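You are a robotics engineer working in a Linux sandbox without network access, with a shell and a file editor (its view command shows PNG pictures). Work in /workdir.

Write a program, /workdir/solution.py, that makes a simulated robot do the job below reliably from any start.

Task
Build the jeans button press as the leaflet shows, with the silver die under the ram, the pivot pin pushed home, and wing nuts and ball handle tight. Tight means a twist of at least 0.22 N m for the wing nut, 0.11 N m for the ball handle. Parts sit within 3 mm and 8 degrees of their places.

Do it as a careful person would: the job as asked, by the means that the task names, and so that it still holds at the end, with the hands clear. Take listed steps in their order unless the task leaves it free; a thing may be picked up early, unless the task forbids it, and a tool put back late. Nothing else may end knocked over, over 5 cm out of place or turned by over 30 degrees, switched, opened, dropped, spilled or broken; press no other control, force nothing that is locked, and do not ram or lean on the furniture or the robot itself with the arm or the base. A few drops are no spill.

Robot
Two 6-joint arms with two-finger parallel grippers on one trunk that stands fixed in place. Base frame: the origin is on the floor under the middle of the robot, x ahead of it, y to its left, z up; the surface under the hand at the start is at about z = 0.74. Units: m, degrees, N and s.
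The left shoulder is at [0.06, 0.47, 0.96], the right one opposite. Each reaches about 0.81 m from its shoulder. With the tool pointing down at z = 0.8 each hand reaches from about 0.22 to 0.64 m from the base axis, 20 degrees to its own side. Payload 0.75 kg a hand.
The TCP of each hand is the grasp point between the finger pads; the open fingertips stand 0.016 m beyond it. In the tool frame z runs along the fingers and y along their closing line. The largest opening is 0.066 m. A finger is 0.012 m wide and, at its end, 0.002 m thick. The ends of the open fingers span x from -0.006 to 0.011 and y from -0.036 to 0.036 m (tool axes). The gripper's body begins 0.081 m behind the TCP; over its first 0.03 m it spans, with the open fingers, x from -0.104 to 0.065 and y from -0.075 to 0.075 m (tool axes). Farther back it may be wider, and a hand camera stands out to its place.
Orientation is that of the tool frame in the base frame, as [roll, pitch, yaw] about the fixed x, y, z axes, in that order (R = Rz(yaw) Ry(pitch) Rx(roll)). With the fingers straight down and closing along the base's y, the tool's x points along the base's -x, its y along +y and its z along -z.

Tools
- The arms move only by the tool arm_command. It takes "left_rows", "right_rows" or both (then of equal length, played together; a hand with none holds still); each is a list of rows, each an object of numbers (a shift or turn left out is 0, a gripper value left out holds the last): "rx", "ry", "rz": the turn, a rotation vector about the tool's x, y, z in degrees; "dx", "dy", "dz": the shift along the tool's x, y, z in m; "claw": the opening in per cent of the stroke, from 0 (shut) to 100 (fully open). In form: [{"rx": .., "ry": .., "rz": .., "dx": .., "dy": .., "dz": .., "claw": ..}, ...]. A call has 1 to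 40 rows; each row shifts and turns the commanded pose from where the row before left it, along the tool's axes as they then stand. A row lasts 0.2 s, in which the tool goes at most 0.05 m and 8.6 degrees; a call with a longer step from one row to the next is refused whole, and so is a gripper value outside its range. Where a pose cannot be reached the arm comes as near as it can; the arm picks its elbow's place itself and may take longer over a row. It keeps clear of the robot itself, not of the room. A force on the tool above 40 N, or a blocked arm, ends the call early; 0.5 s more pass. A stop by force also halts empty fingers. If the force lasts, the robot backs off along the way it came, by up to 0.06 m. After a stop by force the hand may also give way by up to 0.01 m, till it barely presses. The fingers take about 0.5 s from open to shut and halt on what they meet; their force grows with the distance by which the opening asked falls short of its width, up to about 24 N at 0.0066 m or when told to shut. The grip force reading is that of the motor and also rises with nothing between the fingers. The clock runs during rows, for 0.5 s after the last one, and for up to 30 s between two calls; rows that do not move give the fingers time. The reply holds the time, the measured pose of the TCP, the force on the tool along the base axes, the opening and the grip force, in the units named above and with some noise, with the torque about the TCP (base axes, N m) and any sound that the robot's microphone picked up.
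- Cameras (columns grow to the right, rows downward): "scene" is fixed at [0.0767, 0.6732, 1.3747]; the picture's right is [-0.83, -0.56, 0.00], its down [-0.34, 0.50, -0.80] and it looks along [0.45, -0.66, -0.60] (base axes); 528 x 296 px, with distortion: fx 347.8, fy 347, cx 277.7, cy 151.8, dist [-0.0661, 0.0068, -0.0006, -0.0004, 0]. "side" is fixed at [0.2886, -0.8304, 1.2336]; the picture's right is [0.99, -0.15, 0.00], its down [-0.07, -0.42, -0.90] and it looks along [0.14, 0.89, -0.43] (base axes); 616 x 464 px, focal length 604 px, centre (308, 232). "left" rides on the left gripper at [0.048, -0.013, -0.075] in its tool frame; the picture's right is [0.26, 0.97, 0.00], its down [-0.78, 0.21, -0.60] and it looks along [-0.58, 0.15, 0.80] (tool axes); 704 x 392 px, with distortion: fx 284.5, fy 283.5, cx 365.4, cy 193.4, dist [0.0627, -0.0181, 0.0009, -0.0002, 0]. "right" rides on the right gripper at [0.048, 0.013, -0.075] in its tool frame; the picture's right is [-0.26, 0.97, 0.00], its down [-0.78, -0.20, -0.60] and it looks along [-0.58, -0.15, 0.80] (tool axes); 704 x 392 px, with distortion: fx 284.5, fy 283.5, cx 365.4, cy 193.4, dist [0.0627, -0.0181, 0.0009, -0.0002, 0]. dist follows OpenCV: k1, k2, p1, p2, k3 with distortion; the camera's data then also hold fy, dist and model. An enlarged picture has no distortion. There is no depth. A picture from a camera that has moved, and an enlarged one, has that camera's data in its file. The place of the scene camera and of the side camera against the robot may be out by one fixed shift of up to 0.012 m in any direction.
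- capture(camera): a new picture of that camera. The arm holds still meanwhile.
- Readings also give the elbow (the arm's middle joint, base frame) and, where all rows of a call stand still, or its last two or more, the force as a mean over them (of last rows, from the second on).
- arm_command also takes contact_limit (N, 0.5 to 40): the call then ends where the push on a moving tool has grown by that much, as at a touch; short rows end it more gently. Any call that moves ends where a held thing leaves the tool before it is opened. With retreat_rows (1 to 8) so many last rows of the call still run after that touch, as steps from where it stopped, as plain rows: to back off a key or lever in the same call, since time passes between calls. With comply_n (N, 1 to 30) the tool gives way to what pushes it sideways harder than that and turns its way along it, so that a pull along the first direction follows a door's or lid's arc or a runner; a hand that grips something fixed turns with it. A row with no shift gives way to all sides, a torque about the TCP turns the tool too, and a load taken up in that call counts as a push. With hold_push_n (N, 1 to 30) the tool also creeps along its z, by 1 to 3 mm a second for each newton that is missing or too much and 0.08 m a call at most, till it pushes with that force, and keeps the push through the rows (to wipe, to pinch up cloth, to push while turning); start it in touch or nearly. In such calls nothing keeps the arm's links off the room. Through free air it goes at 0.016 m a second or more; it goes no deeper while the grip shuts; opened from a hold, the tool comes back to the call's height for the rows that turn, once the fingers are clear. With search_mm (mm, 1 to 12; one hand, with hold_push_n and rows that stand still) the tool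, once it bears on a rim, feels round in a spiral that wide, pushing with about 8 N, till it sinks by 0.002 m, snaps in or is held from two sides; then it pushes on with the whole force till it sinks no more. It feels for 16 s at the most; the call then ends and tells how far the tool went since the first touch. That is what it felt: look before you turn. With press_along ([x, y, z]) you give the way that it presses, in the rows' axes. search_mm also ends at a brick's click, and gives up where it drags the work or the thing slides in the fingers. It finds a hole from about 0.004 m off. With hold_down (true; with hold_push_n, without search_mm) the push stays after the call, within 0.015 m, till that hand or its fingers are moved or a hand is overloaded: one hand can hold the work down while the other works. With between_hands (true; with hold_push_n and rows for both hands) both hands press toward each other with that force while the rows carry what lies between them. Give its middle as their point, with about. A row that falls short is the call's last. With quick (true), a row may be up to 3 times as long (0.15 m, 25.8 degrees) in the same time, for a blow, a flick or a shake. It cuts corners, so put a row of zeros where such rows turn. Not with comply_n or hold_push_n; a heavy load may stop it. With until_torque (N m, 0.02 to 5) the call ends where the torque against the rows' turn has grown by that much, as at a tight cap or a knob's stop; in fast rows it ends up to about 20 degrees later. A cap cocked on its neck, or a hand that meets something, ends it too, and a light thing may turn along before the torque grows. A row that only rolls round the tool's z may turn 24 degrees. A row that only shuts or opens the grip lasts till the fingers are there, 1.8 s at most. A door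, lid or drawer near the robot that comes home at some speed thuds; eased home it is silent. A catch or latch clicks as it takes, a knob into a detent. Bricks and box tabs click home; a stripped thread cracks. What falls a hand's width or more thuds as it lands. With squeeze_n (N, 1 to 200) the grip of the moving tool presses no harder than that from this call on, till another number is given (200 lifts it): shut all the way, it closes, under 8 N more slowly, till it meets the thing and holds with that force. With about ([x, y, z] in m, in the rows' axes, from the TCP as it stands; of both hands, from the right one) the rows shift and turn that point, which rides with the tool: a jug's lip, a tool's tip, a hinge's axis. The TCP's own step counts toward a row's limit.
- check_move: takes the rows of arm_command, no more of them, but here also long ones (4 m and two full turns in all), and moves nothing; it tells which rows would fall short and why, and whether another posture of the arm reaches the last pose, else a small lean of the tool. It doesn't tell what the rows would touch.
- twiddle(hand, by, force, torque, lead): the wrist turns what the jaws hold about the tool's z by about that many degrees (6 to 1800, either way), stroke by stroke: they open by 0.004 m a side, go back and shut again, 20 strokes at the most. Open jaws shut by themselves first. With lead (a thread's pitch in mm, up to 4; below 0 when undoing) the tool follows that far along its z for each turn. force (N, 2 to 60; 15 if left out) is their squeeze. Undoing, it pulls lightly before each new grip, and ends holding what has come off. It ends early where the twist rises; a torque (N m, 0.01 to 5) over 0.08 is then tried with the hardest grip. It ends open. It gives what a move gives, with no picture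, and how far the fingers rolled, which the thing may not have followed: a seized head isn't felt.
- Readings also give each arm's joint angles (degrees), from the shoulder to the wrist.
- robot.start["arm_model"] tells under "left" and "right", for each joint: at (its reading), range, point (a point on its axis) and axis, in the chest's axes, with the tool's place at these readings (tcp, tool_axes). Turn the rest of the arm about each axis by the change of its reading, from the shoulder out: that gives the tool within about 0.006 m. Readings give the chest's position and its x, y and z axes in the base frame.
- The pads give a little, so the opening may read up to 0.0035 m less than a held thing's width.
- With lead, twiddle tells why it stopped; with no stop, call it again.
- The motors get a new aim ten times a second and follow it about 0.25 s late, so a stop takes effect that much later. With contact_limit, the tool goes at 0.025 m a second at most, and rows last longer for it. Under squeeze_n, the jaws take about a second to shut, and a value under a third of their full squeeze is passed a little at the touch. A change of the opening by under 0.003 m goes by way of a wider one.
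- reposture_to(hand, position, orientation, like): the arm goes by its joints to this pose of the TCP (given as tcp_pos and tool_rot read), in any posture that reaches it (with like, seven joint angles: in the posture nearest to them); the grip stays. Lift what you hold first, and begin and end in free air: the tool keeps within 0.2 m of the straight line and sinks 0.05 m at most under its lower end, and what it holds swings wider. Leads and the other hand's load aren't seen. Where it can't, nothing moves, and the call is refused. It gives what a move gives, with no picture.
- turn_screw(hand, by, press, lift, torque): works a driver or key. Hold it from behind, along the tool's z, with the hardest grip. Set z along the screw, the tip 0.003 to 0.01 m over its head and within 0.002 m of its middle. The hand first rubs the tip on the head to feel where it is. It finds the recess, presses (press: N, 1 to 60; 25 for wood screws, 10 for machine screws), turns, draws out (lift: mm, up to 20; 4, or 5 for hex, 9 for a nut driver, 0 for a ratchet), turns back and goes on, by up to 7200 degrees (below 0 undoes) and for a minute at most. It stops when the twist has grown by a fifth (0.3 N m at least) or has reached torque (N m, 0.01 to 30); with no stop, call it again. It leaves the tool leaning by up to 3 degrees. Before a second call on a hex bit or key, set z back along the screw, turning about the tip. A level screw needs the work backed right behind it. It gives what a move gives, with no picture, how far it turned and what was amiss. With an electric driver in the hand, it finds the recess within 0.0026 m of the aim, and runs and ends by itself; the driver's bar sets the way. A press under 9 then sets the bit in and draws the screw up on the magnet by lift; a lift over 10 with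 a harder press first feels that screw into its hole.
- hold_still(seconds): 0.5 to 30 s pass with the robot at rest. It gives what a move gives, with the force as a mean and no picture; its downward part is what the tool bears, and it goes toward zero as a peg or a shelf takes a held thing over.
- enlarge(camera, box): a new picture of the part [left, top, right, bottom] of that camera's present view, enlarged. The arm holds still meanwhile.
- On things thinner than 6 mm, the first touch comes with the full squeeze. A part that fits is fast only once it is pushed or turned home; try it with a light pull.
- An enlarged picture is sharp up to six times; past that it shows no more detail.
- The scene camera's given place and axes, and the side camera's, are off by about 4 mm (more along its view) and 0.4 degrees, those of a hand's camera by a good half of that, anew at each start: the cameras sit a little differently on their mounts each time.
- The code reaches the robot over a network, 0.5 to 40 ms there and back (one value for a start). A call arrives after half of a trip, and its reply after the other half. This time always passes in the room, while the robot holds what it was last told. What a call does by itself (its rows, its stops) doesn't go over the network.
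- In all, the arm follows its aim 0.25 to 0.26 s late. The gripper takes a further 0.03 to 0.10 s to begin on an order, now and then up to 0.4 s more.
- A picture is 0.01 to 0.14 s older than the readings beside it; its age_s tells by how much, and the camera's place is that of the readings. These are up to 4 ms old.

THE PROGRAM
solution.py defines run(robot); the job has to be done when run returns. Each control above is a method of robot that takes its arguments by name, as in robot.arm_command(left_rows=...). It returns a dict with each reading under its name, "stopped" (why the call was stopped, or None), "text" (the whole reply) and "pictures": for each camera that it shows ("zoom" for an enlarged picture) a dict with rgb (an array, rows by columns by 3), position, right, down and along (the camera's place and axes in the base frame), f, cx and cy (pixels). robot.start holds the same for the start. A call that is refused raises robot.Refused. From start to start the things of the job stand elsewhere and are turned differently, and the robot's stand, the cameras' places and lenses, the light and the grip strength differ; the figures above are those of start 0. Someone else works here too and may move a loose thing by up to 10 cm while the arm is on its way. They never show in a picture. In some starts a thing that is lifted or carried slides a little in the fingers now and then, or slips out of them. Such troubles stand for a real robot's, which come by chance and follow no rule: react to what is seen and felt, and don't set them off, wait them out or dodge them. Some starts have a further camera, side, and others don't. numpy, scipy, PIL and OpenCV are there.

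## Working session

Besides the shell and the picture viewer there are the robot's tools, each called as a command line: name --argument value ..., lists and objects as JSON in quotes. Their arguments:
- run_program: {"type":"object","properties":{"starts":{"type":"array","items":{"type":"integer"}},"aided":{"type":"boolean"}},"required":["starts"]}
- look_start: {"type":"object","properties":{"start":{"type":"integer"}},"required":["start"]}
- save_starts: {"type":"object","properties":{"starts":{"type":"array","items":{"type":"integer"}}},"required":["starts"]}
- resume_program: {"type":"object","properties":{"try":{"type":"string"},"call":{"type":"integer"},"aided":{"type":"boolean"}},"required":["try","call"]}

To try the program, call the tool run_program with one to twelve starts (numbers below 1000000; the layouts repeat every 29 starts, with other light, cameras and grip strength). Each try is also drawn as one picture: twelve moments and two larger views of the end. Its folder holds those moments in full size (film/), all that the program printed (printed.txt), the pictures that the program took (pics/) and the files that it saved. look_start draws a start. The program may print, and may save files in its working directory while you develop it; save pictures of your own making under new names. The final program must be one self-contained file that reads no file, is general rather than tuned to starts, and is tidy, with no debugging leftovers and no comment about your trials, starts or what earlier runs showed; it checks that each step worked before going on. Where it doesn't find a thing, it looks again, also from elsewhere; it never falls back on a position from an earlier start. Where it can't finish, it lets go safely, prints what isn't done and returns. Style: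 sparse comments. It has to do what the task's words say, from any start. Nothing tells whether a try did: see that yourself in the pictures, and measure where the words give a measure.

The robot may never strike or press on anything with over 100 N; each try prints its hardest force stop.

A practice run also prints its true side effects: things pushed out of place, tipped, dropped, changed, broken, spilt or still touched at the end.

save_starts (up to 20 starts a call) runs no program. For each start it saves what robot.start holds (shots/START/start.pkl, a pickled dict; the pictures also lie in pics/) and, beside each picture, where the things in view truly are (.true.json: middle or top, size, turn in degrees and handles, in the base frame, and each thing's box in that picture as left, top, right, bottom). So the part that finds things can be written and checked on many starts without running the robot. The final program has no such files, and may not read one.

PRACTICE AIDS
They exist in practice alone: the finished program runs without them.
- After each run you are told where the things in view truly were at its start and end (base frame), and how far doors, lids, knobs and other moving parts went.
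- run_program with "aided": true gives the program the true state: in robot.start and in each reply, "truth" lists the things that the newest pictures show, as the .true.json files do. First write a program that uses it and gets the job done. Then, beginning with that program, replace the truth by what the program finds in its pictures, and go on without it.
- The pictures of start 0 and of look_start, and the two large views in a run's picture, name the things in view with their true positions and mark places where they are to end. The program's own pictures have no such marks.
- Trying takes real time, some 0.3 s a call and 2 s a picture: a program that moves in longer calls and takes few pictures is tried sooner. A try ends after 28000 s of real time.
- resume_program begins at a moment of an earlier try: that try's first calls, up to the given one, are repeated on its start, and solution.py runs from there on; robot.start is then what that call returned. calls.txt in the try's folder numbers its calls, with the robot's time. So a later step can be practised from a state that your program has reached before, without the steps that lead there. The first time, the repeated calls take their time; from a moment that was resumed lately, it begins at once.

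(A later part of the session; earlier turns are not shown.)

```bash
cd /workdir && cat nt.sh && ./nt.sh 038_start7 1035 1254 200 | cut -c1-220 | head -120
```

```text
#!/bin/sh
# nt.sh run from to [width]
awk -v a=$2 -v b=$3 '{n=substr($1,2)+0; if ($1 ~ /^\[[0-9]+\]$/) last=n; if (last>=a && last<=b) print}' runs/$1/notes.txt | grep -v "^\[[0-9]*\] go \| found \|>> .* None stops\|aim base\|  back " | sed 's/; the commanded pose.*//; s/  */ /g' | cut -c1-${4:-170}
[1035] pin [ 0.4 -1.7 0.2] 0.717
[1035] TRUE lever [-39.3 -2.5 158. ] yaw 2 tilt 0 | base [432. 79. 765.] -96
[1035] TRUE pin [ 28.7 -8.5 158. ] yaw 3 tilt 92 | base [432. 79. 765.] -96
[1035] checkpoint 11
[1035] ===== ball clock 1878
[1035] plan ball right ((0, 0, 21.5), (0, 1, 0)) 130 1 6.92 False
[1039] fit ball [-0. -0. 0.3] [ 0.2 0.2 -0.4] 0.741 236 1
[1044] width 29.6 of 32 off [-1. -0.2 1.1]
[1046] gauge ball [-0.5 -0.1 0.1] [ 0.5 -0.5 -0.5] 0.781 3
[1048] gauge ball [-0. 0. 0.2] [0.2 0.3 0.1] 0.787 3
[1053] press 2.4/9.4 1.5/3.8 1.8/1.8 1.6/0.4 1.6/-1.0 turn [0. 0.2 0.3]
[1055] let go [-0. -0.2 -0.9] 56
[1057] fit ball [ 1.5 5.7 -0.4] [ -0.1 -0.1 -10.6] 0.191 234 7
[1057] SETBACK the ball has not stayed as it was put down 
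[1065] seek 0 4 missing [] doubtful [] 0
[1065] plan ball left ((0, 0, 21.5), (0, 1, 0)) 30 1 0.25 True
[1069] fit ball [-0.1 0.1 -0.5] [-0. -0. -1.4] 0.889 141 1
[1076] width 29.9 of 32 off [-1.4 0.8 0.5]
[1078] gauge ball [-2. 0.4 0.3] [-0.2 -0.6 -0.1] 0.771 3
[1080] gauge ball [ 0. -0. 0.1] [-0.1 -0.2 -0. ] 0.862 3
[1082] aim [0. 0.8 0.6] [-0.1 -0.1 -0.1] 0.736 257 1
[1082] aim lever [0.3 1.3 0.7] [-2. -2.6 0.4] 0.881 321
[1092] probe 2.0/12.2T 1.7/12.3T 0.8/12.0 1.6/7.8T 0.5/5.3 2.2/3.7T 0.5/1.7 0.4/-1.1 0.8/-3.6 met [ 0.5 0.1 -0. ] turn [-0.1 -1.6 -0.5]
[1092] start thread 120
[1095] pull 3.69
[1096] lever [78.3 77.1]
[1102] gauge ball [-0.9 0.2 1.5] [-0.2 0. -0. ] 0.884 3
[1104] aim [-0.5 0.3 0.9] [ 0. -0.2 0.4] 0.788 276 1
[1104] aim lever [ 2. -0.1 -0.3] [ 0.6 -1.1 -1. ] 0.95 284
[1122] probe 0.5/10.8 0.1/9.5 0.0/8.9 1.2/6.4T 1.4/6.2T 1.2/7.4T 0.4/6.1 0.3/5.8 1.3/3.4T 1.1/4.3T 1.6/2.3T 0.8/3.2T 0.6/2.8 1.1/2.9T 0.3/2.1 0.4/1.7 1.0/-1.8 1.0/-2.5 met [-0. -0.5 0. ] turn [-0.6 -0
[1122] start thread 120
[1125] pull 3.9
[1126] lever [82.1 84.1]
[1129] let go [0.2 0.3 0.1] 52
[1131] fit ball [ 1.5 -0.9 -4.3] [-0.2 -0.2 -0.5] 0.878 147 1
[1133] aim [-0.5 0.3 0.6] [-0.1 -0.1 0.1] 0.636 336 1
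[1133] aim lever [ 1.2 -5.2 0.5] [ 0. -0.1 -0.4] 0.512 710
[1134] fit ball [-0.2 2.5 -0.2] [ 0. -0.2 0.1] 0.306 147 2
[1137] aim [-0.9 0.6 0.3] [-0.1 -0.3 -0.2] 0.647 436 1
[1137] aim lever [ 0.5 2.4 -2.8] [ 2.5 -0.6 0.7] 0.63 637
[1138] fit ball [ 0.7 0.9 -1.1] [-0.8 0.5 -0.5] 0.87 160 1
[1138] TRUE ball [-112.6 0.7 179. ] yaw 33 tilt 0 | base [432. 79. 765.] -95
[1138] checkpoint 12in
[1138] orbit left 6 1 300 0.0931
[1142] aim [-1.2 0.2 0.6] [-0.2 -0.3 0.1] 0.751 437 1
[1142] aim lever [1.2 1.4 1.7] [-2. 1.5 -1. ] 0.897 322
[1143] fit ball [-1.6 -1.2 -1. ] [ 0. -0.1 0.5] 0.845 141 1
[1143] watch: off [-1. -0.6 4.5]
[1149] >> arm_command stopped in row 25 (left hand): the torque grew by the amount asked
[1151] stroke 0 by 133 twist 1.00 drag 0.08 miss [0.6 0.1 2.3]
[1153] fit ball [-1.4 -0.4 -0.6] [ 0. -0. 1.5] 0.835 141 1
[1153] watch: off [-2.3 -0.9 3.9]
[1153] TRUE ball [-112.5 -0.3 179. ] yaw 260 tilt 0 | base [432. 79. 765.] -95
[1167] twists 0.03 0.08 0.04 0.01 0.01 0.03 0.03 0.02 0.03 0.02 0.01 0.05 width 29.9 miss [-0.4 -1.2 0.7]
[1169] stroke 0.369 stiff by 48 twist 0.04 drag 0.08 miss [-1. -0.8 0.8]
[1171] fit ball [0.3 0. 0. ] [0. 0. 2.6] 0.849 141 1
[1171] watch: off [-2.1 -0.9 3.9]
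[1171] TRUE ball [-112.5 -0.3 179. ] yaw 212 tilt 0 | base [432. 79. 765.] -95
[1175] stroke 0.502 by 300 twist 0.04 drag 0.06 miss [-1.2 -1.8 1.6]
[1176] fit ball [ 1.4 0.4 -0.8] [-0. 0. 2.1] 0.891 141 1
[1176] watch: off [-0.6 -0.5 3. ]
[1179] fit ball [-0.3 0.2 -0. ] [ 0. 0. -0.2] 0.847 141 1
[1179] watch: off [-1. -0.3 3. ]
[1179] TRUE ball [-112.6 0.7 178. ] yaw 273 tilt 0 | base [432. 79. 765.] -95
[1183] stroke 1.34 by 300 twist 0.03 drag 0.04 miss [-2. -1.2 1.8]
[1184] fit ball [ 1.1 -0. -0.8] [-0. 0. 0.3] 0.893 141 1
[1184] watch: off [ 0.1 -0.4 2.2]
[1187] fit ball [-0.4 -0.1 -0.2] [ 0. 0. -1.1] 0.851 141 1
[1187] watch: off [-0.3 -0.5 2.1]
[1187] TRUE ball [-112.7 1.7 177. ] yaw -27 tilt 0 | base [432. 79. 765.] -95
[1194] stroke 2.17 by 300 twist 0.01 drag 0.04 miss [-1.2 -0.6 0.9]
[1197] fit ball [ 0.5 -0.3 -0.7] [-0. 0. -0.] 0.852 141 1
[1197] watch: off [ 0.2 -0.8 1.3]
[1197] TRUE ball [-112.7 1.7 176. ] yaw 33 tilt 0 | base [432. 79. 765.] -95
[1201] stroke 3 by 300 twist 0.03 drag 0.04 miss [-1.1 -0.2 0.9]
[1204] fit ball [ 0.5 -0.3 -0.9] [ 0. -0. 0.3] 0.839 141 1
[1204] watch: off [ 0.7 -1. 0.4]
[1204] TRUE ball [-112.8 2.7 176. ] yaw 93 tilt 0 | base [432. 79. 765.] -95
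[1210] stroke 3.84 by 300 twist 0.05 drag 0.04 miss [ 0.3 -1.6 0.5]
[1213] fit ball [-1.1 0.6 -0.7] [-0. 0. 0.7] 0.864 141 1
[1213] watch: off [-0.4 -0.5 -0.2]
[1213] TRUE ball [-112.6 0.7 175. ] yaw 153 tilt 0 | base [432. 79. 765.] -95
[1218] stroke 4.67 by 300 twist 0.03 drag 0.04 miss [-0.2 -1.1 0.5]
[1221] fit ball [ 0.2 -0.1 -0.7] [ 0. 0. -0.1] 0.86 139 1
[1221] watch: off [-0.3 -0.5 -0.9]
[1221] TRUE ball [-112.6 0.7 174. ] yaw 214 tilt 0 | base [432. 79. 765.] -95
[1224] >> arm_command stopped in row 10 (left hand): the held thing left the tool
[1227] stroke 5.5 by 300 twist 0.05 drag 0.03 miss [-12. -13.6 -5.6]
[1230] fit ball [-6.8 -0.8 -1.2] [-0. 0. 5.5] 0.818 139 1
[1230] watch: off [-7. -1.3 -2.1]
[1230] TRUE ball [-111.1 -5.2 173. ] yaw 41 tilt 0 | base [432. 79. 765.] -95
[1234] >> arm_command stopped in row 15 (left hand): the held thing left the tool
[1238] stroke 6.34 by 300 twist 0.05 drag 0.03 miss [-5. 4.5 -4.6]
[1241] fit ball [ 6.4 -0.9 4.5] [ 0. 0. -4.1] 0.233 140 10
[1242] fit ball [-0.7 1.3 1.2] [-0.1 -0.1 0.4] 0.174 141 2
[1244] aim [ 2.1 -0.5 -0.2] [ 0. -0.1 4.6] 0.323 354 7
[1244] SETBACK the press is not where it was 
[1250] OVERTIME
[1250] FAILED mount
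[1251] checkpoint 12
[1251] ===== look over 2403
[1254] aim [ 5.1 0.5 -0.4] [ 0.1 -0.1 1.4] 0.11 405 7
[1254] SETBACK the press is not where it was 
```

```bash
cd /workdir && cat > lg.py <<'EOF'
import pickle, sys, numpy as np
run, a, b = sys.argv[1], int(sys.argv[2]), int(sys.argv[3])
side = sys.argv[4] if len(sys.argv) > 4 else None
L = pickle.load(open(f'runs/{run}/log.pkl', 'rb'))
for n, name, kw, r in L:
    if a <= n <= b and 'clock' in r and name not in ('capture', 'enlarge'):
        s = kw.get('hand') or ('left' if 'left_rows' in kw else 'right')
        rows = kw.get(s + '_rows', [])
        o = {k: v for k, v in kw.items() if k not in ('hand', 'position', 'like', 'orientation') and 'rows' not in k}
        claw = [round(x['claw']) for x in rows if 'claw' in x]
        print(n, name[:4], s[0], len(rows), claw or '', o or '', 't%.0f' % r['clock'], np.round(np.array(r[s + '_tcp_pos']) * 1e3, 1).tolist(), 'w%.1f' % (r[s + '_gripper_width'] * 1e3), 'g%.0f' % r[s + '_gripper_force'], 'F', np.round(r[s + '_force']).astype(int).tolist(), 'T', r[s + '_ft_torque'], (r['stopped'] or '')[:70])
EOF
python lg.py 038_start7 1214 1240; ls runs/038_start7/ runs/038_start7/film | head -40
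```

```text
1214 repo l 0   t2288 [452.1, 188.7, 954.7] w43.7 g0 F [3, -2, -1] T [-0.05, -0.09, -0.01] 
1215 arm_ l 1 [0] {'squeeze_n': 200} t2289 [451.6, 189.2, 954.6] w29.9 g33 F [5, -3, -1] T [0.11, 0.16, -0.02] 
1216 arm_ l 40  {'until_torque': 0.15} t2300 [453.4, 180.3, 953.1] w29.9 g33 F [6, -5, 0] T [0.07, 0.03, 0.08] 
1217 arm_ l 13  {'until_torque': 0.15} t2304 [450.9, 184.6, 953.2] w29.9 g33 F [4, -5, 1] T [0.17, 0.07, 0.04] 
1218 arm_ l 1 [67] {'squeeze_n': 200} t2304 [451.3, 185.4, 953.3] w43.7 g0 F [2, -2, -2] T [-0.08, -0.06, 0.0] 
1219 arm_ l 40   t2313 [457.0, 188.8, 951.9] w43.7 g0 F [6, -4, 1] T [0.07, 0.08, -0.02] 
1220 arm_ l 13   t2317 [452.5, 187.7, 952.0] w43.7 g0 F [4, -3, 0] T [0.02, 0.08, -0.02] 
1222 arm_ l 1 [0] {'squeeze_n': 200} t2319 [452.1, 187.7, 952.3] w29.9 g33 F [3, -2, -1] T [-0.08, -0.06, 0.0] 
1223 arm_ l 40  {'until_torque': 0.15} t2328 [459.7, 187.8, 951.4] w29.4 g32 F [8, -3, 0] T [0.01, 0.17, 0.54] 
1224 arm_ l 13  {'until_torque': 0.15} t2330 [462.5, 196.2, 956.8] w0.0 g23 F [-2, 3, -2] T [-0.06, -0.12, -0.02] stopped in row 10 (left hand): the held thing left the tool; the comma
1225 repo l 0   t2331 [462.3, 196.4, 957.1] w0.0 g23 F [1, 0, 0] T [-0.07, -0.03, 0.03] 
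1226 arm_ l 8  {'until_torque': 0.15} t2334 [459.8, 194.6, 958.4] w0.0 g23 F [9, 1, 4] T [0.1, 0.03, 0.06] 
1227 arm_ l 1 [67] {'squeeze_n': 200} t2336 [462.8, 197.5, 958.6] w44.2 g0 F [-4, 2, -1] T [-0.07, -0.09, 0.0] 
1228 arm_ l 40   t2345 [456.8, 188.8, 952.2] w44.2 g0 F [5, -3, 1] T [0.04, 0.12, -0.03] 
1229 arm_ l 13   t2348 [452.0, 188.2, 952.2] w44.2 g0 F [5, -3, 0] T [0.04, 0.08, -0.01] 
1231 repo l 0   t2350 [446.2, 189.3, 951.7] w44.2 g0 F [3, -2, -1] T [-0.06, -0.1, 0.01] 
1232 repo l 0   t2351 [445.8, 187.7, 952.5] w44.2 g0 F [1, 0, -1] T [0.01, 0.07, -0.05] 
1233 arm_ l 1 [0] {'squeeze_n': 200} t2352 [446.4, 187.3, 952.7] w29.9 g33 F [3, -1, 1] T [0.07, 0.17, -0.09] 
1234 arm_ l 40  {'until_torque': 0.15} t2356 [461.3, 206.0, 948.5] w0.0 g25 F [3, 0, 3] T [0.03, 0.12, -0.02] stopped in row 15 (left hand): the held thing left the tool; the comma
1235 repo l 0   t2356 [461.3, 206.1, 948.2] w0.0 g25 F [2, 0, 0] T [0.01, -0.01, -0.03] 
1236 arm_ l 40  {'until_torque': 0.15} t2367 [447.9, 181.3, 955.0] w0.0 g25 F [9, -9, 2] T [0.15, 0.05, 0.06] 
1237 arm_ l 2  {'until_torque': 0.15} t2368 [447.2, 180.6, 955.0] w0.0 g24 F [9, -9, 2] T [0.07, 0.07, 0.05] 
1238 arm_ l 1 [67] {'squeeze_n': 200} t2371 [449.1, 179.3, 956.5] w44.2 g0 F [0, -1, 1] T [-0.07, -0.1, -0.02] 
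1239 arm_ l 40   t2380 [457.0, 192.3, 955.0] w43.9 g0 F [9, -2, 3] T [0.04, 0.15, -0.1] 
1240 arm_ l 13   t2383 [446.1, 187.6, 950.9] w44.2 g0 F [2, -2, -2] T [-0.05, -0.02, 0.04] 
runs/038_start7/:
calls.txt
film
film.png
log.pkl
notes.txt
pics
printed.txt
solution.py
stash.pkl
state_0.pkl
state_0in.pkl
state_1.pkl
state_10.pkl
state_10in.pkl
state_11.pkl
state_11in.pkl
state_12.pkl
state_12in.pkl
state_1in.pkl
state_2.pkl
state_2in.pkl
state_3.pkl
state_3in.pkl
state_4.pkl
state_4in.pkl
state_5.pkl
state_5in.pkl
state_6.pkl
state_6in.pkl
state_7.pkl
state_7in.pkl
state_8.pkl
state_8in.pkl
state_9.pkl
state_9in.pkl
state_survey.pkl

runs/038_start7/film:
00_0s.png
```

```bash
cd /workdir && cat > ut.py <<'EOF'
import pickle, glob, numpy as np
from scipy.spatial.transform import Rotation as R
for f in sorted(glob.glob('runs/0[23]*/log.pkl')):
    try: L = pickle.load(open(f, 'rb'))
    except Exception: continue
    prev = None
    for n, name, kw, r in L:
        if 'until_torque' in kw:
            s = 'left' if 'left_rows' in kw else 'right'
            rows = kw[s + '_rows']
            V = np.array([[x.get(k, 0) for k in ('rx', 'ry', 'rz')] for x in rows])
            z = R.from_euler('xyz', r[s + '_tool_rot'], degrees=True).as_matrix()[:, 2]
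            tw = -np.dot(r[s + '_ft_torque'], z)
            z0 = R.from_euler('xyz', prev[s + '_tool_rot'], degrees=True).as_matrix()[:, 2]
            tw0 = -np.dot(prev[s + '_ft_torque'], z0)
            if r['stopped'] or tw > 0.2:
                print(f[5:-8], n, len(rows), 'lim', kw['until_torque'], 'q' if kw.get('quick') else '-', 'sum', V.sum(0).round(0), 'first', V[0].round(1), 'tw %.2f->%.2f' % (tw0, tw), (r['stopped'] or 'NO STOP')[8:50].replace(' hand', ''))
        if 'left_force' in r: prev = r
EOF
python ut.py | tail -70
```

```text
030_start2 623 18 lim 0.12 - sum [20.  0. 46.] first [ 1.2 -0.1  2.7] tw 0.09->0.32 
033_start7 296 40 lim 0.12 - sum [ 46.   1. 103.] first [ 1.1 -1.3 -0.8] tw -0.01->-0.03 in row 4 (left): the torque grew by t
033_start7 390 40 lim 0.12 - sum [ 46.   1. 103.] first [ 1.3 -1.2 -0.3] tw -0.03->-0.05 in row 4 (left): the torque grew by t
033_start7 531 16 lim 0.12 - sum [18.  0. 40.] first [1.2 0.  2.6] tw 0.00->-0.06 in row 16 (left): the torque grew by 
034_start0 338 31 lim 0.15 - sum [55. -0. 93.] first [ 0.9 -1.5 -1.1] tw 0.02->0.05 in row 17 (left): the held thing left
034_start0 1145 40 lim 0.15 - sum [58.  0. 98.] first [ 1.5 -0.2 -0.8] tw -0.05->0.21 
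034_start0 1183 40 lim 0.15 - sum [58.  0. 98.] first [ 1.5  0.2 -0.7] tw 0.02->0.21 
034_start0 1226 40 lim 0.15 - sum [58.  1. 98.] first [ 1.4  0.3 -1.2] tw 0.05->0.37 
034_start0 1227 14 lim 0.15 - sum [21. -1. 37.] first [ 1.4 -0.1  2.5] tw 0.37->0.42 
034_start1 640 26 lim 0.15 - sum [54. -0. 71.] first [ 1.2 -1.  -1.1] tw -0.05->0.01 in row 24 (left): the held thing left
034_start1 1464 30 lim 0.15 - sum [77. -1. 76.] first [ 1.3 -0.5 -1. ] tw -0.06->0.34 
034_start10 296 1 lim 0.15 - sum [0 0 0] first [0 0 0] tw 0.04->0.03 in row 1 (left): the held thing left 
034_start12 502 14 lim 0.15 - sum [15.  0. 35.] first [ 1.2 -0.   2.7] tw 0.09->0.12 in row 13 (left): the torque grew by 
034_start3 400 40 lim 0.15 - sum [ 48.   0. 107.] first [ 0.8 -1.7 -0.8] tw 0.00->0.65 
034_start3 401 10 lim 0.15 - sum [11. -0. 25.] first [ 1.2 -0.   2.7] tw 0.65->0.43 
034_start6 364 38 lim 0.15 - sum [54.  2. 94.] first [ 1.1 -1.4 -0.8] tw 0.00->-0.00 in row 25 (left): the held thing left
034_start6 416 38 lim 0.15 - sum [53.  1. 91.] first [ 1.  -1.7 -0.8] tw 0.00->0.33 
038_start10 648 25 lim 0.12 q sum [  3.   4. 221.] first [-0.5 -0.2  0.1] tw 0.01->0.01 in row 22 (right): the torque grew by
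038_start10 707 23 lim 0.12 q sum [  4.   3. 219.] first [-0.3 -0.2  0.1] tw -0.02->0.02 in row 22 (right): the torque grew by
038_start10 763 40 lim 0.12 - sum [  5.   4. 202.] first [ 0.8  0.2 -0.2] tw 0.03->0.00 in row 11 (right): the torque grew by
038_start10 787 39 lim 0.12 - sum [  4.   2. 188.] first [-0.3 -0.1  0.1] tw -0.03->0.45 in row 28 (right): the torque grew by
038_start15 407 40 lim 0.12 - sum [  4.   1. 202.] first [-0.1 -0.5  0.1] tw 0.09->0.01 in row 12 (left): the held thing left
038_start15 439 3 lim 0.12 - sum [ 0.  0. 14.] first [0.1 0.  7.2] tw 0.18->0.03 in row 3 (left): the held thing left 
038_start15 449 19 lim 0.12 - sum [ 2. -1. 76.] first [ 0.2 -0.  -0. ] tw 0.01->-0.01 in row 13 (left): the torque grew by 
038_start15 499 19 lim 0.12 - sum [ 1.  0. 77.] first [-0.3  0.3  0. ] tw 0.01->0.43 
038_start15 509 15 lim 0.12 - sum [ 1. -1. 56.] first [-0.1 -0.1  0. ] tw -0.02->0.41 
038_start7 336 40 lim 0.12 - sum [  5.  -0. 189.] first [ 0.7 -0.2  0.1] tw 0.01->0.01 in row 4 (left): the torque grew by t
038_start7 372 3 lim 0.12 - sum [ 0. -0. 15.] first [ 0.1 -0.   7.3] tw 0.10->0.04 in row 3 (left): the held thing left 
038_start7 383 40 lim 0.12 - sum [  4.   1. 194.] first [0.  0.4 0.1] tw -0.00->-0.03 in row 23 (left): the torque grew by 
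038_start7 429 40 lim 0.12 - sum [  6.  -0. 202.] first [ 1.2 -0.3  0.4] tw -0.02->0.21 
038_start7 590 23 lim 0.12 q sum [  4.   4. 211.] first [-0.2 -0.1  0.2] tw -0.02->0.04 in row 23 (right): the torque grew by
038_start7 612 23 lim 0.12 q sum [  5.   4. 209.] first [ 0.5  0.3 -0.3] tw -0.01->0.20 
038_start7 652 40 lim 0.12 - sum [  4.   4. 202.] first [-0.2 -0.3  0.2] tw -0.02->0.02 in row 40 (right): the torque grew by
038_start7 686 31 lim 0.12 - sum [  5.  -0. 150.] first [ 0.5 -0.8  0.2] tw -0.01->0.24 in row 11 (right): the torque grew by
038_start7 1149 40 lim 0.15 - sum [-24.  -1. 228.] first [ 0.1  0.6 -0. ] tw 0.02->-0.02 in row 25 (left): the torque grew by 
038_start7 1223 40 lim 0.15 - sum [-24.  -4. 228.] first [-0.4 -1.5 -0.3] tw -0.00->0.52 
038_start7 1224 13 lim 0.15 - sum [-7. -0. 70.] first [-0.6 -0.   5.9] tw 0.52->-0.01 in row 10 (left): the held thing left
038_start7 1234 40 lim 0.15 - sum [-24.  -3. 228.] first [ 0.1  0.1 -0.3] tw -0.08->-0.01 in row 15 (left): the held thing left
```

```bash
cd /workdir && ./nt.sh 038_start15 960 1240 260 | grep -v "gauge\|aim \[" | head -70
```

```text
[960] probe 0.4/6.1 1.1/3.8T 0.6/3.4T 0.8/3.7T 0.9/3.3T 1.3/4.0T 0.6/4.4T 0.4/4.9 0.3/2.1 0.6/1.0 0.5/-0.8 0.5/-2.2 0.4/-2.5 met [-0.1 -0.5 -0.1] turn [0.8 2.2 1.8]
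[964] press 2.5/4.4 2.2/3.5 1.9/3.9 1.8/-0.2 turn [ 0.4 -0. -0.4]
[966] let go [-0. -0. 0.1] 37
[967] TRUE pin [ 32.7 -46.5 160. ] yaw 0 tilt 90 | base [478. 117. 765.] -99
[967] checkpoint 11in
[969] aim frame [-0. 0. -0.] [ 0. -0.2 -0.3] 0.668 355
[970] pin [ 0.2 -1.1 6.6] 0.83
[970] TRUE lever [-38.3 -1.1 158. ] yaw 1 tilt 0 | base [479. 117. 765.] -99
[970] TRUE pin [ 29.5 -13.6 157. ] yaw 0 tilt 93 | base [479. 117. 765.] -99
[975] aim frame [-0. -0. -0.2] [-0.1 -0.1 -0. ] 0.783 381
[986] pinch 46.4
[991] aim frame [ 0. -0. -0.1] [-0. -0.2 -0.1] 0.749 370
[992] pin [ 0.6 -1.3 0.2] 0.802
[992] TRUE lever [-38.3 -1.1 158. ] yaw 1 tilt 0 | base [479. 117. 765.] -99
[992] TRUE pin [ 30.6 -7.4 158. ] yaw 2 tilt 92 | base [479. 117. 765.] -99
[992] checkpoint 11
[992] ===== ball clock 1810
[992] plan ball left ((0, 0, 21.5), (0, 1, 0)) 20 1 0.128 True
[995] fit ball [-0.5 1.9 -0. ] [0. 0. 0.4] 0.161 149 7
[995] SETBACK the ball is not where it was 
[1009] seek 0 8 missing ['wing nut'] doubtful [] 3
[1021] seek 1 16 missing ['wing nut'] doubtful [] 4
[1034] seek 2 24 missing ['wing nut'] doubtful [] 4
[1047] seek 3 32 missing ['wing nut'] doubtful [] 4
[1061] seek 4 40 missing ['wing nut'] doubtful [] 4
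[1061] plan ball left ((0, 0, 21.5), (0, 1, 0)) 40 1 0.466 True
[1065] fit ball [-0.2 -0.4 -0.6] [-0.1 -0. 1.3] 0.884 141 1
[1072] width 29.9 of 32 off [ 0.2 0.5 -0.1]
[1078] aim lever [-5.5 2.3 1.1] [-0.8 0. 1.9] 0.851 301
[1092] probe 2.9/11.3T 1.8/10.1T 0.9/10.8 0.3/9.6 0.7/8.6 1.3/7.3T 1.4/5.5T 0.5/4.3 1.9/4.3T 1.2/3.2T 1.0/1.1 1.2/-1.5 1.4/-3.9 met [-0.9 -0.4 0. ] turn [-0.4 -0.6 1.6]
[1092] start thread 78
[1094] pull 9.73
[1095] lever [74.9 61.3]
[1101] aim lever [-0.9 0.5 0.3] [ 0. -0.1 0.4] 0.89 269
[1113] probe 0.2/7.4 0.1/6.3 1.5/3.8T 1.2/4.5T 0.8/4.4T 0.5/3.6 1.3/2.5T 1.3/2.1T 2.0/0.9 2.1/0.2 1.7/-0.8 1.8/-3.4 met [-1.7 -0.6 0. ] turn [-0.2 -0.7 1.1]
[1113] start thread 78
[1115] pull 9.92
[1116] lever [79.7 24.2]
[1122] aim lever [-0. 0.3 -0.3] [ 0.4 0.5 -0. ] 0.903 301
[1140] probe 0.5/9.2 1.6/8.4T 1.6/9.2T 0.8/8.5 0.9/6.9T 0.7/6.5 1.4/6.0T 1.1/3.9T 1.0/4.8T 0.4/4.4 0.8/3.1T 0.8/2.1T 0.1/2.5 0.8/2.2T 0.5/1.0 0.6/-0.2 0.3/-1.9 0.2/-3.4 met [-0.1 0.6 -0. ] turn [-1. -0.5 1.9]
[1140] start thread 78
[1142] pull 11.9
[1143] lever [84.6 22.5]
[1149] aim lever [-0.2 0.2 0.1] [-0.2 -0.8 0.1] 0.881 268
[1165] probe 1.2/10.8 0.9/9.6 1.0/8.3 0.9/5.9T 0.7/6.9 0.4/5.5 0.6/2.2T 0.8/1.8T 0.2/2.4 0.9/1.8T 0.4/3.4 0.3/2.2 1.4/1.3 0.7/-1.5 0.5/-2.2 0.7/-4.2 met [ 1.4 0.3 -0. ] turn [-0. -1. -0.]
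[1165] start thread 78
[1167] pull 5.92
[1168] lever [83.1 24.2]
[1174] aim lever [-0. -0.3 -0.4] [ 0.3 1. -0.1] 0.877 288
[1187] probe 1.0/8.1T 1.1/8.9T 0.8/8.3 0.7/8.1 0.8/7.5 0.0/6.0 0.3/4.7 0.1/3.9 0.7/2.9T 0.5/0.4 0.3/-0.8 1.0/-2.4 0.8/-4.7 met [ 0.2 -0.1 -0. ] turn [-0.4 -1.7 -0.3]
[1187] start thread 78
[1189] pull 7.52
[1190] lever [81.4 29.3]
[1196] aim lever [-0.1 -0.8 -0.5] [0. 0.3 0. ] 0.893 287
[1209] probe 1.2/6.6T 0.6/6.2 0.5/5.2 1.5/2.2T 0.7/2.0T 1.8/3.2T 1.0/3.2T 0.5/2.7 0.8/0.2 0.8/-1.1 1.0/-1.9 0.3/-2.2 0.4/-3.7 met [-0.8 -0.1 0. ] turn [-0.4 -0.4 0.8]
[1209] start thread 78
[1211] pull 8.2
[1212] lever [81.7 24.1]
[1218] aim lever [-0.1 0.6 0.6] [-0.3 -1.1 0.2] 0.893 256
[1231] probe 0.7/10.4 0.8/8.0 1.5/5.2T 0.9/5.0T 1.2/6.1T 0.1/4.9 0.7/3.2T 0.6/3.0T 1.3/2.1T 0.7/2.4T 0.2/1.8 0.1/0.5 0.9/-2.7 met [ 0.1 -0.1 0. ] turn [ 0.1 -1.3 -0.7]
[1231] start thread 78
[1233] pull 7.52
[1234] lever [83.7 22.8]
[1237] SETBACK the ball does not go in 
[1237] OVERTIME
[1237] FAILED mount
```

```bash
cd /workdir && ./nt.sh 038_start10 1120 1310 260 | grep -v "gauge\|aim \[" | head -50
```

```text
[1122] press 1.3/9.3 0.3/4.2 0.6/1.0 0.9/-1.1 turn [ 0.5 -0. 0.1]
[1124] let go [-0.7 -0.3 -0.1] 56
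[1126] fit ball [ 2.6 -10.6 -0.2] [ 0. -0. 0.7] 0.218 141 7
[1126] SETBACK the ball has not stayed as it was put down 
[1134] seek 0 4 missing ['wing nut'] doubtful [] 4
[1162] seek 1 20 missing ['wing nut'] doubtful [] 4
[1182] seek 2 32 missing ['wing nut'] doubtful [] 4
[1207] seek 3 48 missing ['wing nut'] doubtful [] 4
[1213] seek 4 52 missing ['wing nut'] doubtful [] 4
[1213] plan ball left ((0, 0, 21.5), (0, 1, 0)) 20 1 0.106 True
[1217] fit ball [ 0.8 -6.1 -0.1] [ 0. 0. -2.3] 0.165 151 7
[1217] SETBACK the ball is not where it was 
[1225] seek 0 4 missing ['wing nut'] doubtful [] 3
[1246] seek 1 16 missing ['wing nut'] doubtful [] 4
[1269] seek 2 28 missing [] doubtful ['wing nut'] 0
[1275] seek 3 32 missing ['wing nut'] doubtful [] 4
[1287] seek 4 40 missing ['wing nut'] doubtful [] 4
[1287] plan ball left ((0, 0, 21.5), (0, 1, 0)) 30 1 0.214 True
[1290] fit ball [ 0.1 -0.7 -0.2] [-0.1 0. 0.3] 0.862 142 1
[1297] width 29.8 of 32 off [-0.1 0.3 0.9]
[1300] OVERTIME
[1300] FAILED mount
[1309] press 1.3/9.4 0.2/3.4 1.4/0.1 0.0/-2.0 turn [ 0. -0.2 -0.7]
```

```bash
cd /workdir && cat > bl.py <<'EOF'
import pickle, sys, numpy as np
run, a, b = sys.argv[1], int(sys.argv[2]), int(sys.argv[3])
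L = pickle.load(open(f'runs/{run}/log.pkl', 'rb'))
for n, name, kw, r in L:
    if a <= n <= b and r.get('truth') and r.get('pictures'):
        T = {t['name']: t for t in r['truth']}
        f = lambda t: (np.round(np.array(t['centre']) * 1e3).astype(int).tolist(), t['yaw'], t.get('tilt')) if t else None
        print(n, name[:3], 'ball', f(T.get('ball handle')), 'lever', f(T.get('press lever')), 'tcp', np.round(np.array(r['left_tcp_pos']) * 1e3, 1).tolist())
EOF
python bl.py 038_start15 1075 1150; python bl.py 038_start7 1080 1140; python lg.py 038_start15 1086 1096; python - <<'EOF'
import pickle
L = pickle.load(open('/workdir/runs/038_start15/log.pkl', 'rb'))
print([t for t in L[1095][3]['truth'] if t['name'] in ('ball handle', 'press lever')])
EOF
```

```text
1086 repo l 0   t2035 [501.1, 230.3, 965.8] w29.9 g33 F [-1, 1, 1] T [0.0, -0.1, 0.06] 
1087 repo l 0   t2036 [501.9, 230.8, 964.6] w29.9 g33 F [-3, 1, 0] T [-0.04, 0.09, -0.07] 
1088 repo l 0   t2037 [503.8, 231.2, 964.5] w29.9 g33 F [0, 1, 1] T [0.03, 0.05, -0.1] 
1089 repo l 0   t2038 [502.2, 229.5, 963.5] w29.9 g32 F [-1, 0, 1] T [0.02, -0.11, 0.03] 
1090 repo l 0   t2039 [501.3, 230.1, 961.4] w29.9 g33 F [-2, 0, 1] T [-0.01, -0.08, 0.07] 
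1091 repo l 0   t2040 [501.1, 230.6, 958.9] w29.9 g33 F [-2, 0, 1] T [-0.03, -0.07, 0.05] 
1092 repo l 0   t2041 [500.9, 230.6, 956.5] w29.9 g33 F [-1, 0, 1] T [0.03, 0.03, -0.07] 
1093 arm_ l 28   t2048 [511.5, 229.4, 955.7] w29.9 g33 F [-8, 2, 0] T [-0.03, -0.05, 0.07] 
1094 arm_ l 4   t2049 [510.4, 230.1, 965.4] w29.9 g33 F [-1, 0, -2] T [0.03, -0.1, 0.04] 
1096 arm_ l 7   t2052 [510.1, 230.2, 982.1] w29.9 g33 F [-8, 2, -2] T [0.02, -0.12, 0.05] 
[{'name': 'press lever', 'centre': [0.496, 0.148, 0.924], 'size': [0.164, 0.012, 0.02], 'yaw': -97.0, 'tilt': 0, 'foot_top_z': [0.914, 0.934]}, {'name': 'ball handle', 'centre': [0.504, 0.223, 0.956], 'size': [0.032, 0.032, 0.035], 'yaw': -126.0, 'tilt': 2, 'foot_top_z': [0.938, 0.975]}]Traceback (most recent call last):
  File "/workdir/bl.py", line 8, in <module>
    print(n, name[:3], 'ball', f(T.get('ball handle')), 'lever', f(T.get('press lever')), 'tcp', np.round(np.array(r['left_tcp_pos']) * 1e3, 1).tolist())
                                                                                                                   ~^^^^^^^^^^^^^^^^
KeyError: 'left_tcp_pos'
Traceback (most recent call last):
  File "/workdir/bl.py", line 8, in <module>
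    print(n, name[:3], 'ball', f(T.get('ball handle')), 'lever', f(T.get('press lever')), 'tcp', np.round(np.array(r['left_tcp_pos']) * 1e3, 1).tolist())
                                                                                                                   ~^^^^^^^^^^^^^^^^
KeyError: 'left_tcp_pos'
```

```bash
cd /workdir && cat src/shapes.py | sed -n 75,151p; grep -h "start thread\|pull\|  lever \[" runs/03[0-4]*/notes.txt | awk '{print $2,$3,$4,$5}' | tr '\n' ';' | cut -c1-2500
```

```text
        front = np.einsum('ijk,ik->ij', E[:, 2:], eye - E[:, 0]) > 0
        E = E[(front[:, 0] != front[:, 1]) | (front[:, 0] & self.sharp)]
        along = E[:, 1] - E[:, 0]
        length = np.linalg.norm(np.cross(along, unit(eye - self.middle)), axis=1) + 1e-9
        ends = np.cumsum(length)
        at = (np.arange(count) + 0.5) * ends[-1] / count
        k = np.searchsorted(ends, at)
        return E[k, 1] - along[k] * ((ends[k] - at) / length[k])[:, None], along[k] / np.linalg.norm(along[k], axis=1, keepdims=True)

    def skin(self):
        step = 0.003 if self.radius < 0.06 else 0.005
        points = [self.corners]
        for tri in np.vstack([s.triangles for s in self.solids]):
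            n = int(np.linalg.norm(tri - np.roll(tri, 1, 0), axis=1).max() / step) + 1
            i, j = np.triu_indices(n + 1)
            points.append(np.column_stack([i, j - i, n - j]) / n @ tri)
        points = np.vstack(points)
        return points[np.unique(np.round(points / step), axis=0, return_index=True)[1]]


def joined(members):
    """One shape made of several, each with its pose."""
    return Shape([Solid(apply(T, solid.corners) * 1000) for shape, T in members for solid in shape.solids],
                 [np.hstack([apply(T, edges[:, :2]), edges[:, 2:] @ T[:3, :3].T]) for shape, T in members for edges in shape.rings])


def die(radius, recess):
    return Shape([lathe([(3, 0), (3.8, 0.8), (3.8, 9.4)], sides=12), lathe([(radius, 9.4), (radius, 25.4)])],
                 [ring((0, 0, 25.4), recess)] if recess else [])


WING = [(6, 0.5), (7, 0.5), (16.8, 7.7), (16.8, 17.1), (10.9, 17.1), (6, 9)]
SHAPES = {
    'base': Shape([box(-124.8, 124.8, -54.8, 54.8, 0, 20), lathe([(3, 20), (3, 26), (2, 27)], 62, 13, 12)]
                  + [lathe([(3, 20), (3, 38), (2, 39)], x, 13, 12) for x in (-80, 90)],
                  [ring((x, -35, 20), d) for x, d in ((-45, 8.6), (15, 8.6), (-27, 7.9), (33, 7.9))]),
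    'frame': Shape([box(-99.9, 99.9, -24, 24, 0, 9.9), box(14.3, 41.7, -13, 13, 9.9, 146),
                    box(14.3, 41.7, 6.6, 13.4, 146, 170), box(14.3, 41.7, -13.4, -6.6, 146, 170),
                    slab([(0.5, 9.9), (14.3, 9.9), (14.3, 38.5)], -6, 6),
                    slab([(-17, 86), (14.3, 69), (14.3, 111), (-17, 106.7)], -9.5, 9.5), lathe([(16, 76.3), (16, 115)], -30.2)],
                   [ring((x, 0, 9.9), d) for x, d in ((-85, 7), (85, 7), (57, 7), (-30, 8.4))] + [ring((-30.2, 0, 115), 22.8)]
                   + [ring((28, 13.4 * s, 158.2), 6.5, (0, s, 0)) for s in (-1, 1)]),
    'washer': Shape([lathe([(9, 0), (9, 2)])], [ring((0, 0, 2), 7.4), ring((0, 0, 0), 7.4, -UP)]),
    'wing nut': Shape([lathe([(7, 0), (7, 8.9)]), slab(WING, -1.3, 1.3), slab([(-x, z) for x, z in WING], -1.3, 1.3)],
                      [ring((0, 0, 8.9), 6.8), ring((0, 0, 0), 6.8, -UP)]),
    'silver die': die(11, 0),
    'brass die': die(9, 8),
    'black die': die(9, 12),
    'spring': Shape([lathe([(9.2, 0.3), (9.2, 25.3)])], [ring((0, 0, 24.5), 14), ring((0, 0, 1), 14, -UP)]),
    'ram': Shape([lathe([(5, 0), (6, 1), (6, 74)], sides=16), lathe([(11, 74), (11, 85), (10, 86)])]),
    'lever': Shape([slab([(-82, 0), (-82, 7.7), (-62, 7.7), (-62, 0)], -5.8, 5.8),
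                    slab([(-62, 0), (-62, 7.7), (18, 19.8), (82, 19.8), (82, 0)], -5.8, 5.8),
                    lathe([(3, 7.7), (3, 15), (2, 16)], -72, 0, 12)], [ring((68.2, 5.8 * s, 10), 6.5, (0, s, 0)) for s in (-1, 1)]),
    'pin': Shape([lathe([(1.7, 0), (2.9, 2), (2.9, 31)], sides=12), lathe([(9.2, 31), (9.2, 49), (8.2, 50)], sides=6)]),
    'ball': Shape([lathe([(9, 0), (9, 9)]), lathe([(9, 9), (14.7, 14.5), (16, 21.5), (13, 30.2), (6, 35)])], [ring((0, 0, 0), 7, -UP)]),
    'board': Shape([box(-210, 210, -340, 340, -6, 0)]),
    'holders': Shape([box(-164, -156, 30, 110, 0, 8), box(-105, 55, 250, 290, 0, 14), box(93, 127, 183, 217, 0, 30)],
                     [ring((x, 270, 14), 8.6) for x in (-80, -25, 30)] + [ring((110, 200, 30), 13)]),
}


@functools.lru_cache(None)
def fingers(opening):
    """Both fingers in the tool's frame, so many mm apart."""
    blade = [(x, y, 16.5) for x in (-2, 8.5) for y in (0, 2)] + [(x, y, -45) for x in (-17, 23) for y in (3, 24)]
    root = [(x, y, z) for x, z in ((23, -45), (32, -52), (32, -58), (24, -82), (-20, -82), (-22, -58), (-17, -45)) for y in (3, 25)]
    return Shape([Solid([(x, side * (opening / 2 + y), z) for x, y, z in part]) for part in (blade, root) for side in (1, -1)])


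@functools.lru_cache(None)
def palm(lens_side):
    """The gripper's body, wrist and cameras."""
    return Shape([
        box(-24, 26, -75, 75, -112, -81), box(-38, 30, -30, 30, -150, -112), box(-38, 38, -32, 32, -240, -150),
        slab([(26, -86), (44, -76), (55, -72), (66, -84), (55, -99), (26, -96)], 13 * lens_side - 13, 13 * lens_side + 13),
        slab([(-38, -118), (-58, -116), (-94, -99), (-110, -126), (-72, -148), (-38, -142)], -32, 32)])
start thread 36 ;start thread 90 ;start thread 66 ;start thread 54 ;start thread 78 ;start thread 54 ;start thread 84 ;start thread 54 ;start thread 102 ;start thread 54 ;start thread 78 ;start thread 18 ;start thread 66 ;start thread 96 ;start thread 24 ;start thread 66 ;start thread 54 ;start thread 60 ;
```

```bash
cd /workdir && sed -i "s/, 'tcp', np.round(np.array(r\['left_tcp_pos'\]) \* 1e3, 1).tolist())/)/" bl.py && python bl.py 038_start15 1075 1170 | grep cap; echo; python bl.py 038_start7 1080 1140 | grep cap;  python lg.py 038_start7 1090 1096; python lg.py 038_start7 1120 1129; grep -H "twists" runs/03[0-4]*/notes.txt | tail -22 | cut -c6-200
```

```text
1077 cap ball ([512, 221, 961], -46.0, 1) lever ([496, 148, 924], -98.0, 0)
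1095 cap ball ([504, 223, 956], -126.0, 2) lever ([496, 148, 924], -97.0, 0)
1100 cap ball ([506, 223, 967], -46.0, 2) lever ([496, 148, 924], -97.0, 0)
1116 cap ball ([505, 223, 957], -125.0, 2) lever ([495, 148, 924], -97.0, 0)
1121 cap ball ([504, 224, 966], -46.0, 3) lever ([495, 148, 924], -97.0, 0)
1143 cap ball ([506, 224, 959], -127.0, 3) lever ([495, 147, 924], -97.0, 0)
1148 cap ball ([506, 224, 965], -47.0, 2) lever ([495, 147, 924], -97.0, 0)
1168 cap ball ([505, 225, 953], -125.0, 3) lever ([495, 147, 924], -97.0, 0)

1081 cap ball ([449, 185, 960], 59.0, 6) lever ([446, 112, 924], -94.0, 0)
1096 cap ball ([453, 185, 949], -61.0, 2) lever ([447, 113, 926], -95.0, 2)
1103 cap ball ([453, 188, 963], 57.0, 6) lever ([448, 113, 924], -95.0, 0)
1126 cap ball ([453, 185, 950], -62.0, 2) lever ([448, 114, 926], -95.0, 2)
1132 cap ball ([455, 185, 945], -62.0, 0) lever ([449, 114, 924], -95.0, 0)
1136 cap ball ([455, 185, 945], -62.0, 0) lever ([449, 114, 924], -95.0, 0)
1090 repo l 0   t1995 [448.4, 192.0, 962.4] w29.9 g33 F [0, 0, 2] T [-0.02, -0.06, 0.0] 
1091 repo l 0   t1996 [447.9, 192.2, 959.7] w29.9 g33 F [0, 1, 0] T [0.02, 0.03, -0.03] 
1092 repo l 0   t1997 [447.4, 191.4, 957.2] w29.9 g33 F [-1, 0, 1] T [0.03, 0.04, -0.01] 
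1093 arm_ l 40   t2006 [459.0, 186.6, 955.1] w29.9 g33 F [-7, 3, -2] T [-0.08, -0.09, 0.07] 
1094 arm_ l 2   t2007 [459.1, 186.3, 954.8] w29.9 g33 F [-7, 2, -2] T [-0.07, -0.04, 0.07] 
1095 arm_ l 5   t2009 [459.5, 185.5, 958.5] w29.9 g33 F [-8, 3, -5] T [0.22, -0.11, 0.03] 
1120 repo l 0   t2058 [448.8, 191.1, 964.3] w29.6 g32 F [0, 1, 1] T [0.02, -0.02, 0.01] 
1121 repo l 0   t2059 [448.0, 191.5, 960.8] w29.6 g32 F [-2, 1, -1] T [-0.07, -0.06, -0.01] 
1122 repo l 0   t2060 [448.0, 191.4, 960.1] w29.6 g32 F [-3, 1, 1] T [0.02, 0.03, 0.0] 
1123 arm_ l 40   t2069 [459.7, 186.7, 958.2] w29.9 g33 F [-7, 4, -2] T [-0.12, -0.07, 0.07] 
1124 arm_ l 3   t2071 [459.9, 186.2, 957.8] w29.9 g33 F [-8, 4, -2] T [-0.09, -0.08, 0.06] 
1125 arm_ l 5   t2072 [459.9, 185.8, 961.7] w29.9 g33 F [-7, 3, -4] T [0.17, -0.11, 0.05] 
1127 arm_ l 4   t2074 [461.2, 186.3, 958.3] w29.9 g33 F [9, -5, 2] T [-0.2, 0.1, -0.02] 
1128 repo l 0   t2075 [461.3, 186.3, 958.1] w29.9 g33 F [2, -2, 0] T [0.0, 0.12, -0.02] 
1129 arm_ l 1 [79] {'squeeze_n': 200} t2076 [461.4, 186.6, 958.4] w51.7 g0 F [-6, 2, -2] T [-0.1, -0.09, 0.03] 
033_start7/notes.txt:[428]   twists -0.03 0.06 0.05 0.06 0.05 0.02 0.02 0.02 -0.00 0.01 0.01 0.03 0.05 0.03 0.03 0.05 -0.01 0.06 0.07 0.02 0.04 0.07 0.08 0.01 0.06 0.09 0.06 0.07 -0.00
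033_start7/notes.txt:[469]   twists 0.02 0.02 0.02 0.08 0.01 0.05 0.03 0.05 -0.00 -0.01 -0.00 -0.02 0.01 0.05 0.01 0.05 0.11 0.00 0.09 0.11 0.06 0.05 0.02 0.01 0.12 0.06 0.13 0.07 0.11
033_start7/notes.txt:[507]   twists 0.02 0.01 0.02 0.02 0.02 0.02 -0.02 -0.01 0.01 -0.00 0.02 0.01 -0.00 0.01 0.10 0.05 0.07 0.11 0.01 0.00 0.05 0.05 0.09 0.03 0.04 0.07 0.07 0.14 0.10
033_start7/notes.txt:[543]   twists 0.33 0.38 0.42 0.44 0.41 0.51 0.54
034_start0/notes.txt:[332]   twists 0.03 0.08 0.03 0.05 0.05 0.09 0.04 0.03 0.03
034_start0/notes.txt:[356]   twists -0.04 0.00 0.04 0.04 0.04 0.05 0.05 0.04 0.05 0.04 0.03
034_start0/notes.txt:[493]   twists 0.11 0.15 0.22 0.19 0.17 0.22 0.30 0.30 0.30 0.37 0.35 0.38 0.36 0.28 0.27 0.17 0.19 0.23 0.26 0.18 0.18 0.14 0.12
034_start0/notes.txt:[503]   twists 0.40 0.40 0.50 0.51
034_start0/notes.txt:[1235]   twists 0.51 0.47
034_start1/notes.txt:[658]   twists 0.05 0.07 0.06 0.07 0.05 0.06 0.04 0.03 0.04 0.06 0.03
034_start1/notes.txt:[1472]   twists 0.49 0.53
034_start10/notes.txt:[323]   twists 0.04 0.04 0.03 0.05 0.02 0.02 0.01 0.07 0.07 0.05 0.05
034_start10/notes.txt:[363]   twists 0.06 0.08 0.12 0.10 0.14 0.07 0.03 0.09 0.06
034_start10/notes.txt:[404]   twists 0.03 0.07 0.06 0.17 0.11 0.08 0.09 0.07 0.08
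034_start10/notes.txt:[444]   twists 0.07 0.12 0.07 0.17 0.03 0.10 0.07 0.10 0.05
034_start12/notes.txt:[521]   twists 0.24 0.28 0.24 0.20 0.20 0.20 0.21 0.17 0.08
034_start3/notes.txt:[415]   twists 0.06 0.07 0.07 0.26 0.45 0.44 0.45 0.48
034_start4/notes.txt:[305]   twists 0.07 0.10 0.04 0.07 0.05 0.03 0.05 0.00 -0.01
034_start4/notes.txt:[343]   twists 0.07 0.07 0.06 0.05 0.04 0.04 0.03 0.01 0.01
034_start4/notes.txt:[396]   twists 0.07 0.02 0.11 0.05 0.02 -0.00 0.04 -0.01 0.01
034_start6/notes.txt:[382]   twists 0.04 -0.06 -0.02 0.08 0.07 -0.01 0.08 0.08 0.06 -0.00 0.02
034_start6/notes.txt:[432]   twists 0.11 0.13 0.17 0.16 0.20 0.16 0.15 0.18 0.33 0.46 0.50
```

```bash
cd /workdir && ./nt.sh 038_start15 1072 1101 200 | grep -v probe; cat ov3.py | head -40; B=1 python ov3.py 2 1.0 038_start15:1076,1078,1099,1101
```

```text
[1072] width 29.9 of 32 off [ 0.2 0.5 -0.1]
[1074] gauge ball [ 0.2 0.2 -0.3] [-0. -0.9 -0.1] 0.895 3
[1076] gauge ball [-0.1 -0. -0. ] [ 0.1 -0.7 -0. ] 0.837 3
[1078] aim [1. 0.4 1.8] [0.2 0.2 0. ] 0.714 253 1
[1078] aim lever [-5.5 2.3 1.1] [-0.8 0. 1.9] 0.851 301
[1092] start thread 78
[1094] pull 9.73
[1095] lever [74.9 61.3]
[1099] gauge ball [ 0.1 -0. 0. ] [ 0.1 -0.3 -0. ] 0.831 3
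[1101] aim [ 0.4 -0.6 1.6] [0.2 0.2 0.1] 0.705 226 1
[1101] aim lever [-0.9 0.5 0.3] [ 0. -0.1 0.4] 0.89 269
"""ov3.py cols scale run:n,n : pictures with the fitted (red) and prior (blue) edges"""
from tools import *
import cv2
g=lib('src/kin.py','src/cam.py','src/shapes.py','src/fit.py'); globals().update(g)
cols=int(sys.argv[1]); k=float(sys.argv[2]); tiles=[]
for spec in sys.argv[3:]:
    run,ns=spec.split(':'); d='runs/'+run
    log,out=load_run(d); S=pickle.load(open(d+'/stash.pkl','rb'))
    for n in map(int,ns.split(',')):
        o=min(out,key=lambda o:abs(o['n']-n)); n=o['n']; v=View(rgb(o['pic']))
        im=cv2.resize(v.rgb,None,fx=k,fy=k,interpolation=cv2.INTER_AREA if k<1 else cv2.INTER_CUBIC)
        for s,T in [(s,T) for s in S for T,m in s.get('views',[]) if m==n]:
            v.T=T
            for key,col in (('T0',(0,90,255)),('T',(255,0,0)))[0 if os.environ.get('B') else 1:]:
                for q in (edge_points(v,SHAPES[s['kind']],s[key],[],250)[1]+.5)*k-.5: cv2.circle(im,(int(q[0]*16),int(q[1]*16)),12,col,-1,cv2.LINE_AA,4)
        cv2.putText(im,f'{run[-7:]} {n}',(5,14),0,.5,(255,255,0),1); tiles.append(im)
while len(tiles)%cols: tiles.append(tiles[0]*0)
Image.fromarray(np.vstack([np.hstack(tiles[i:i+cols]) for i in range(0,len(tiles),cols)])).save('tmp/ov.png')
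```

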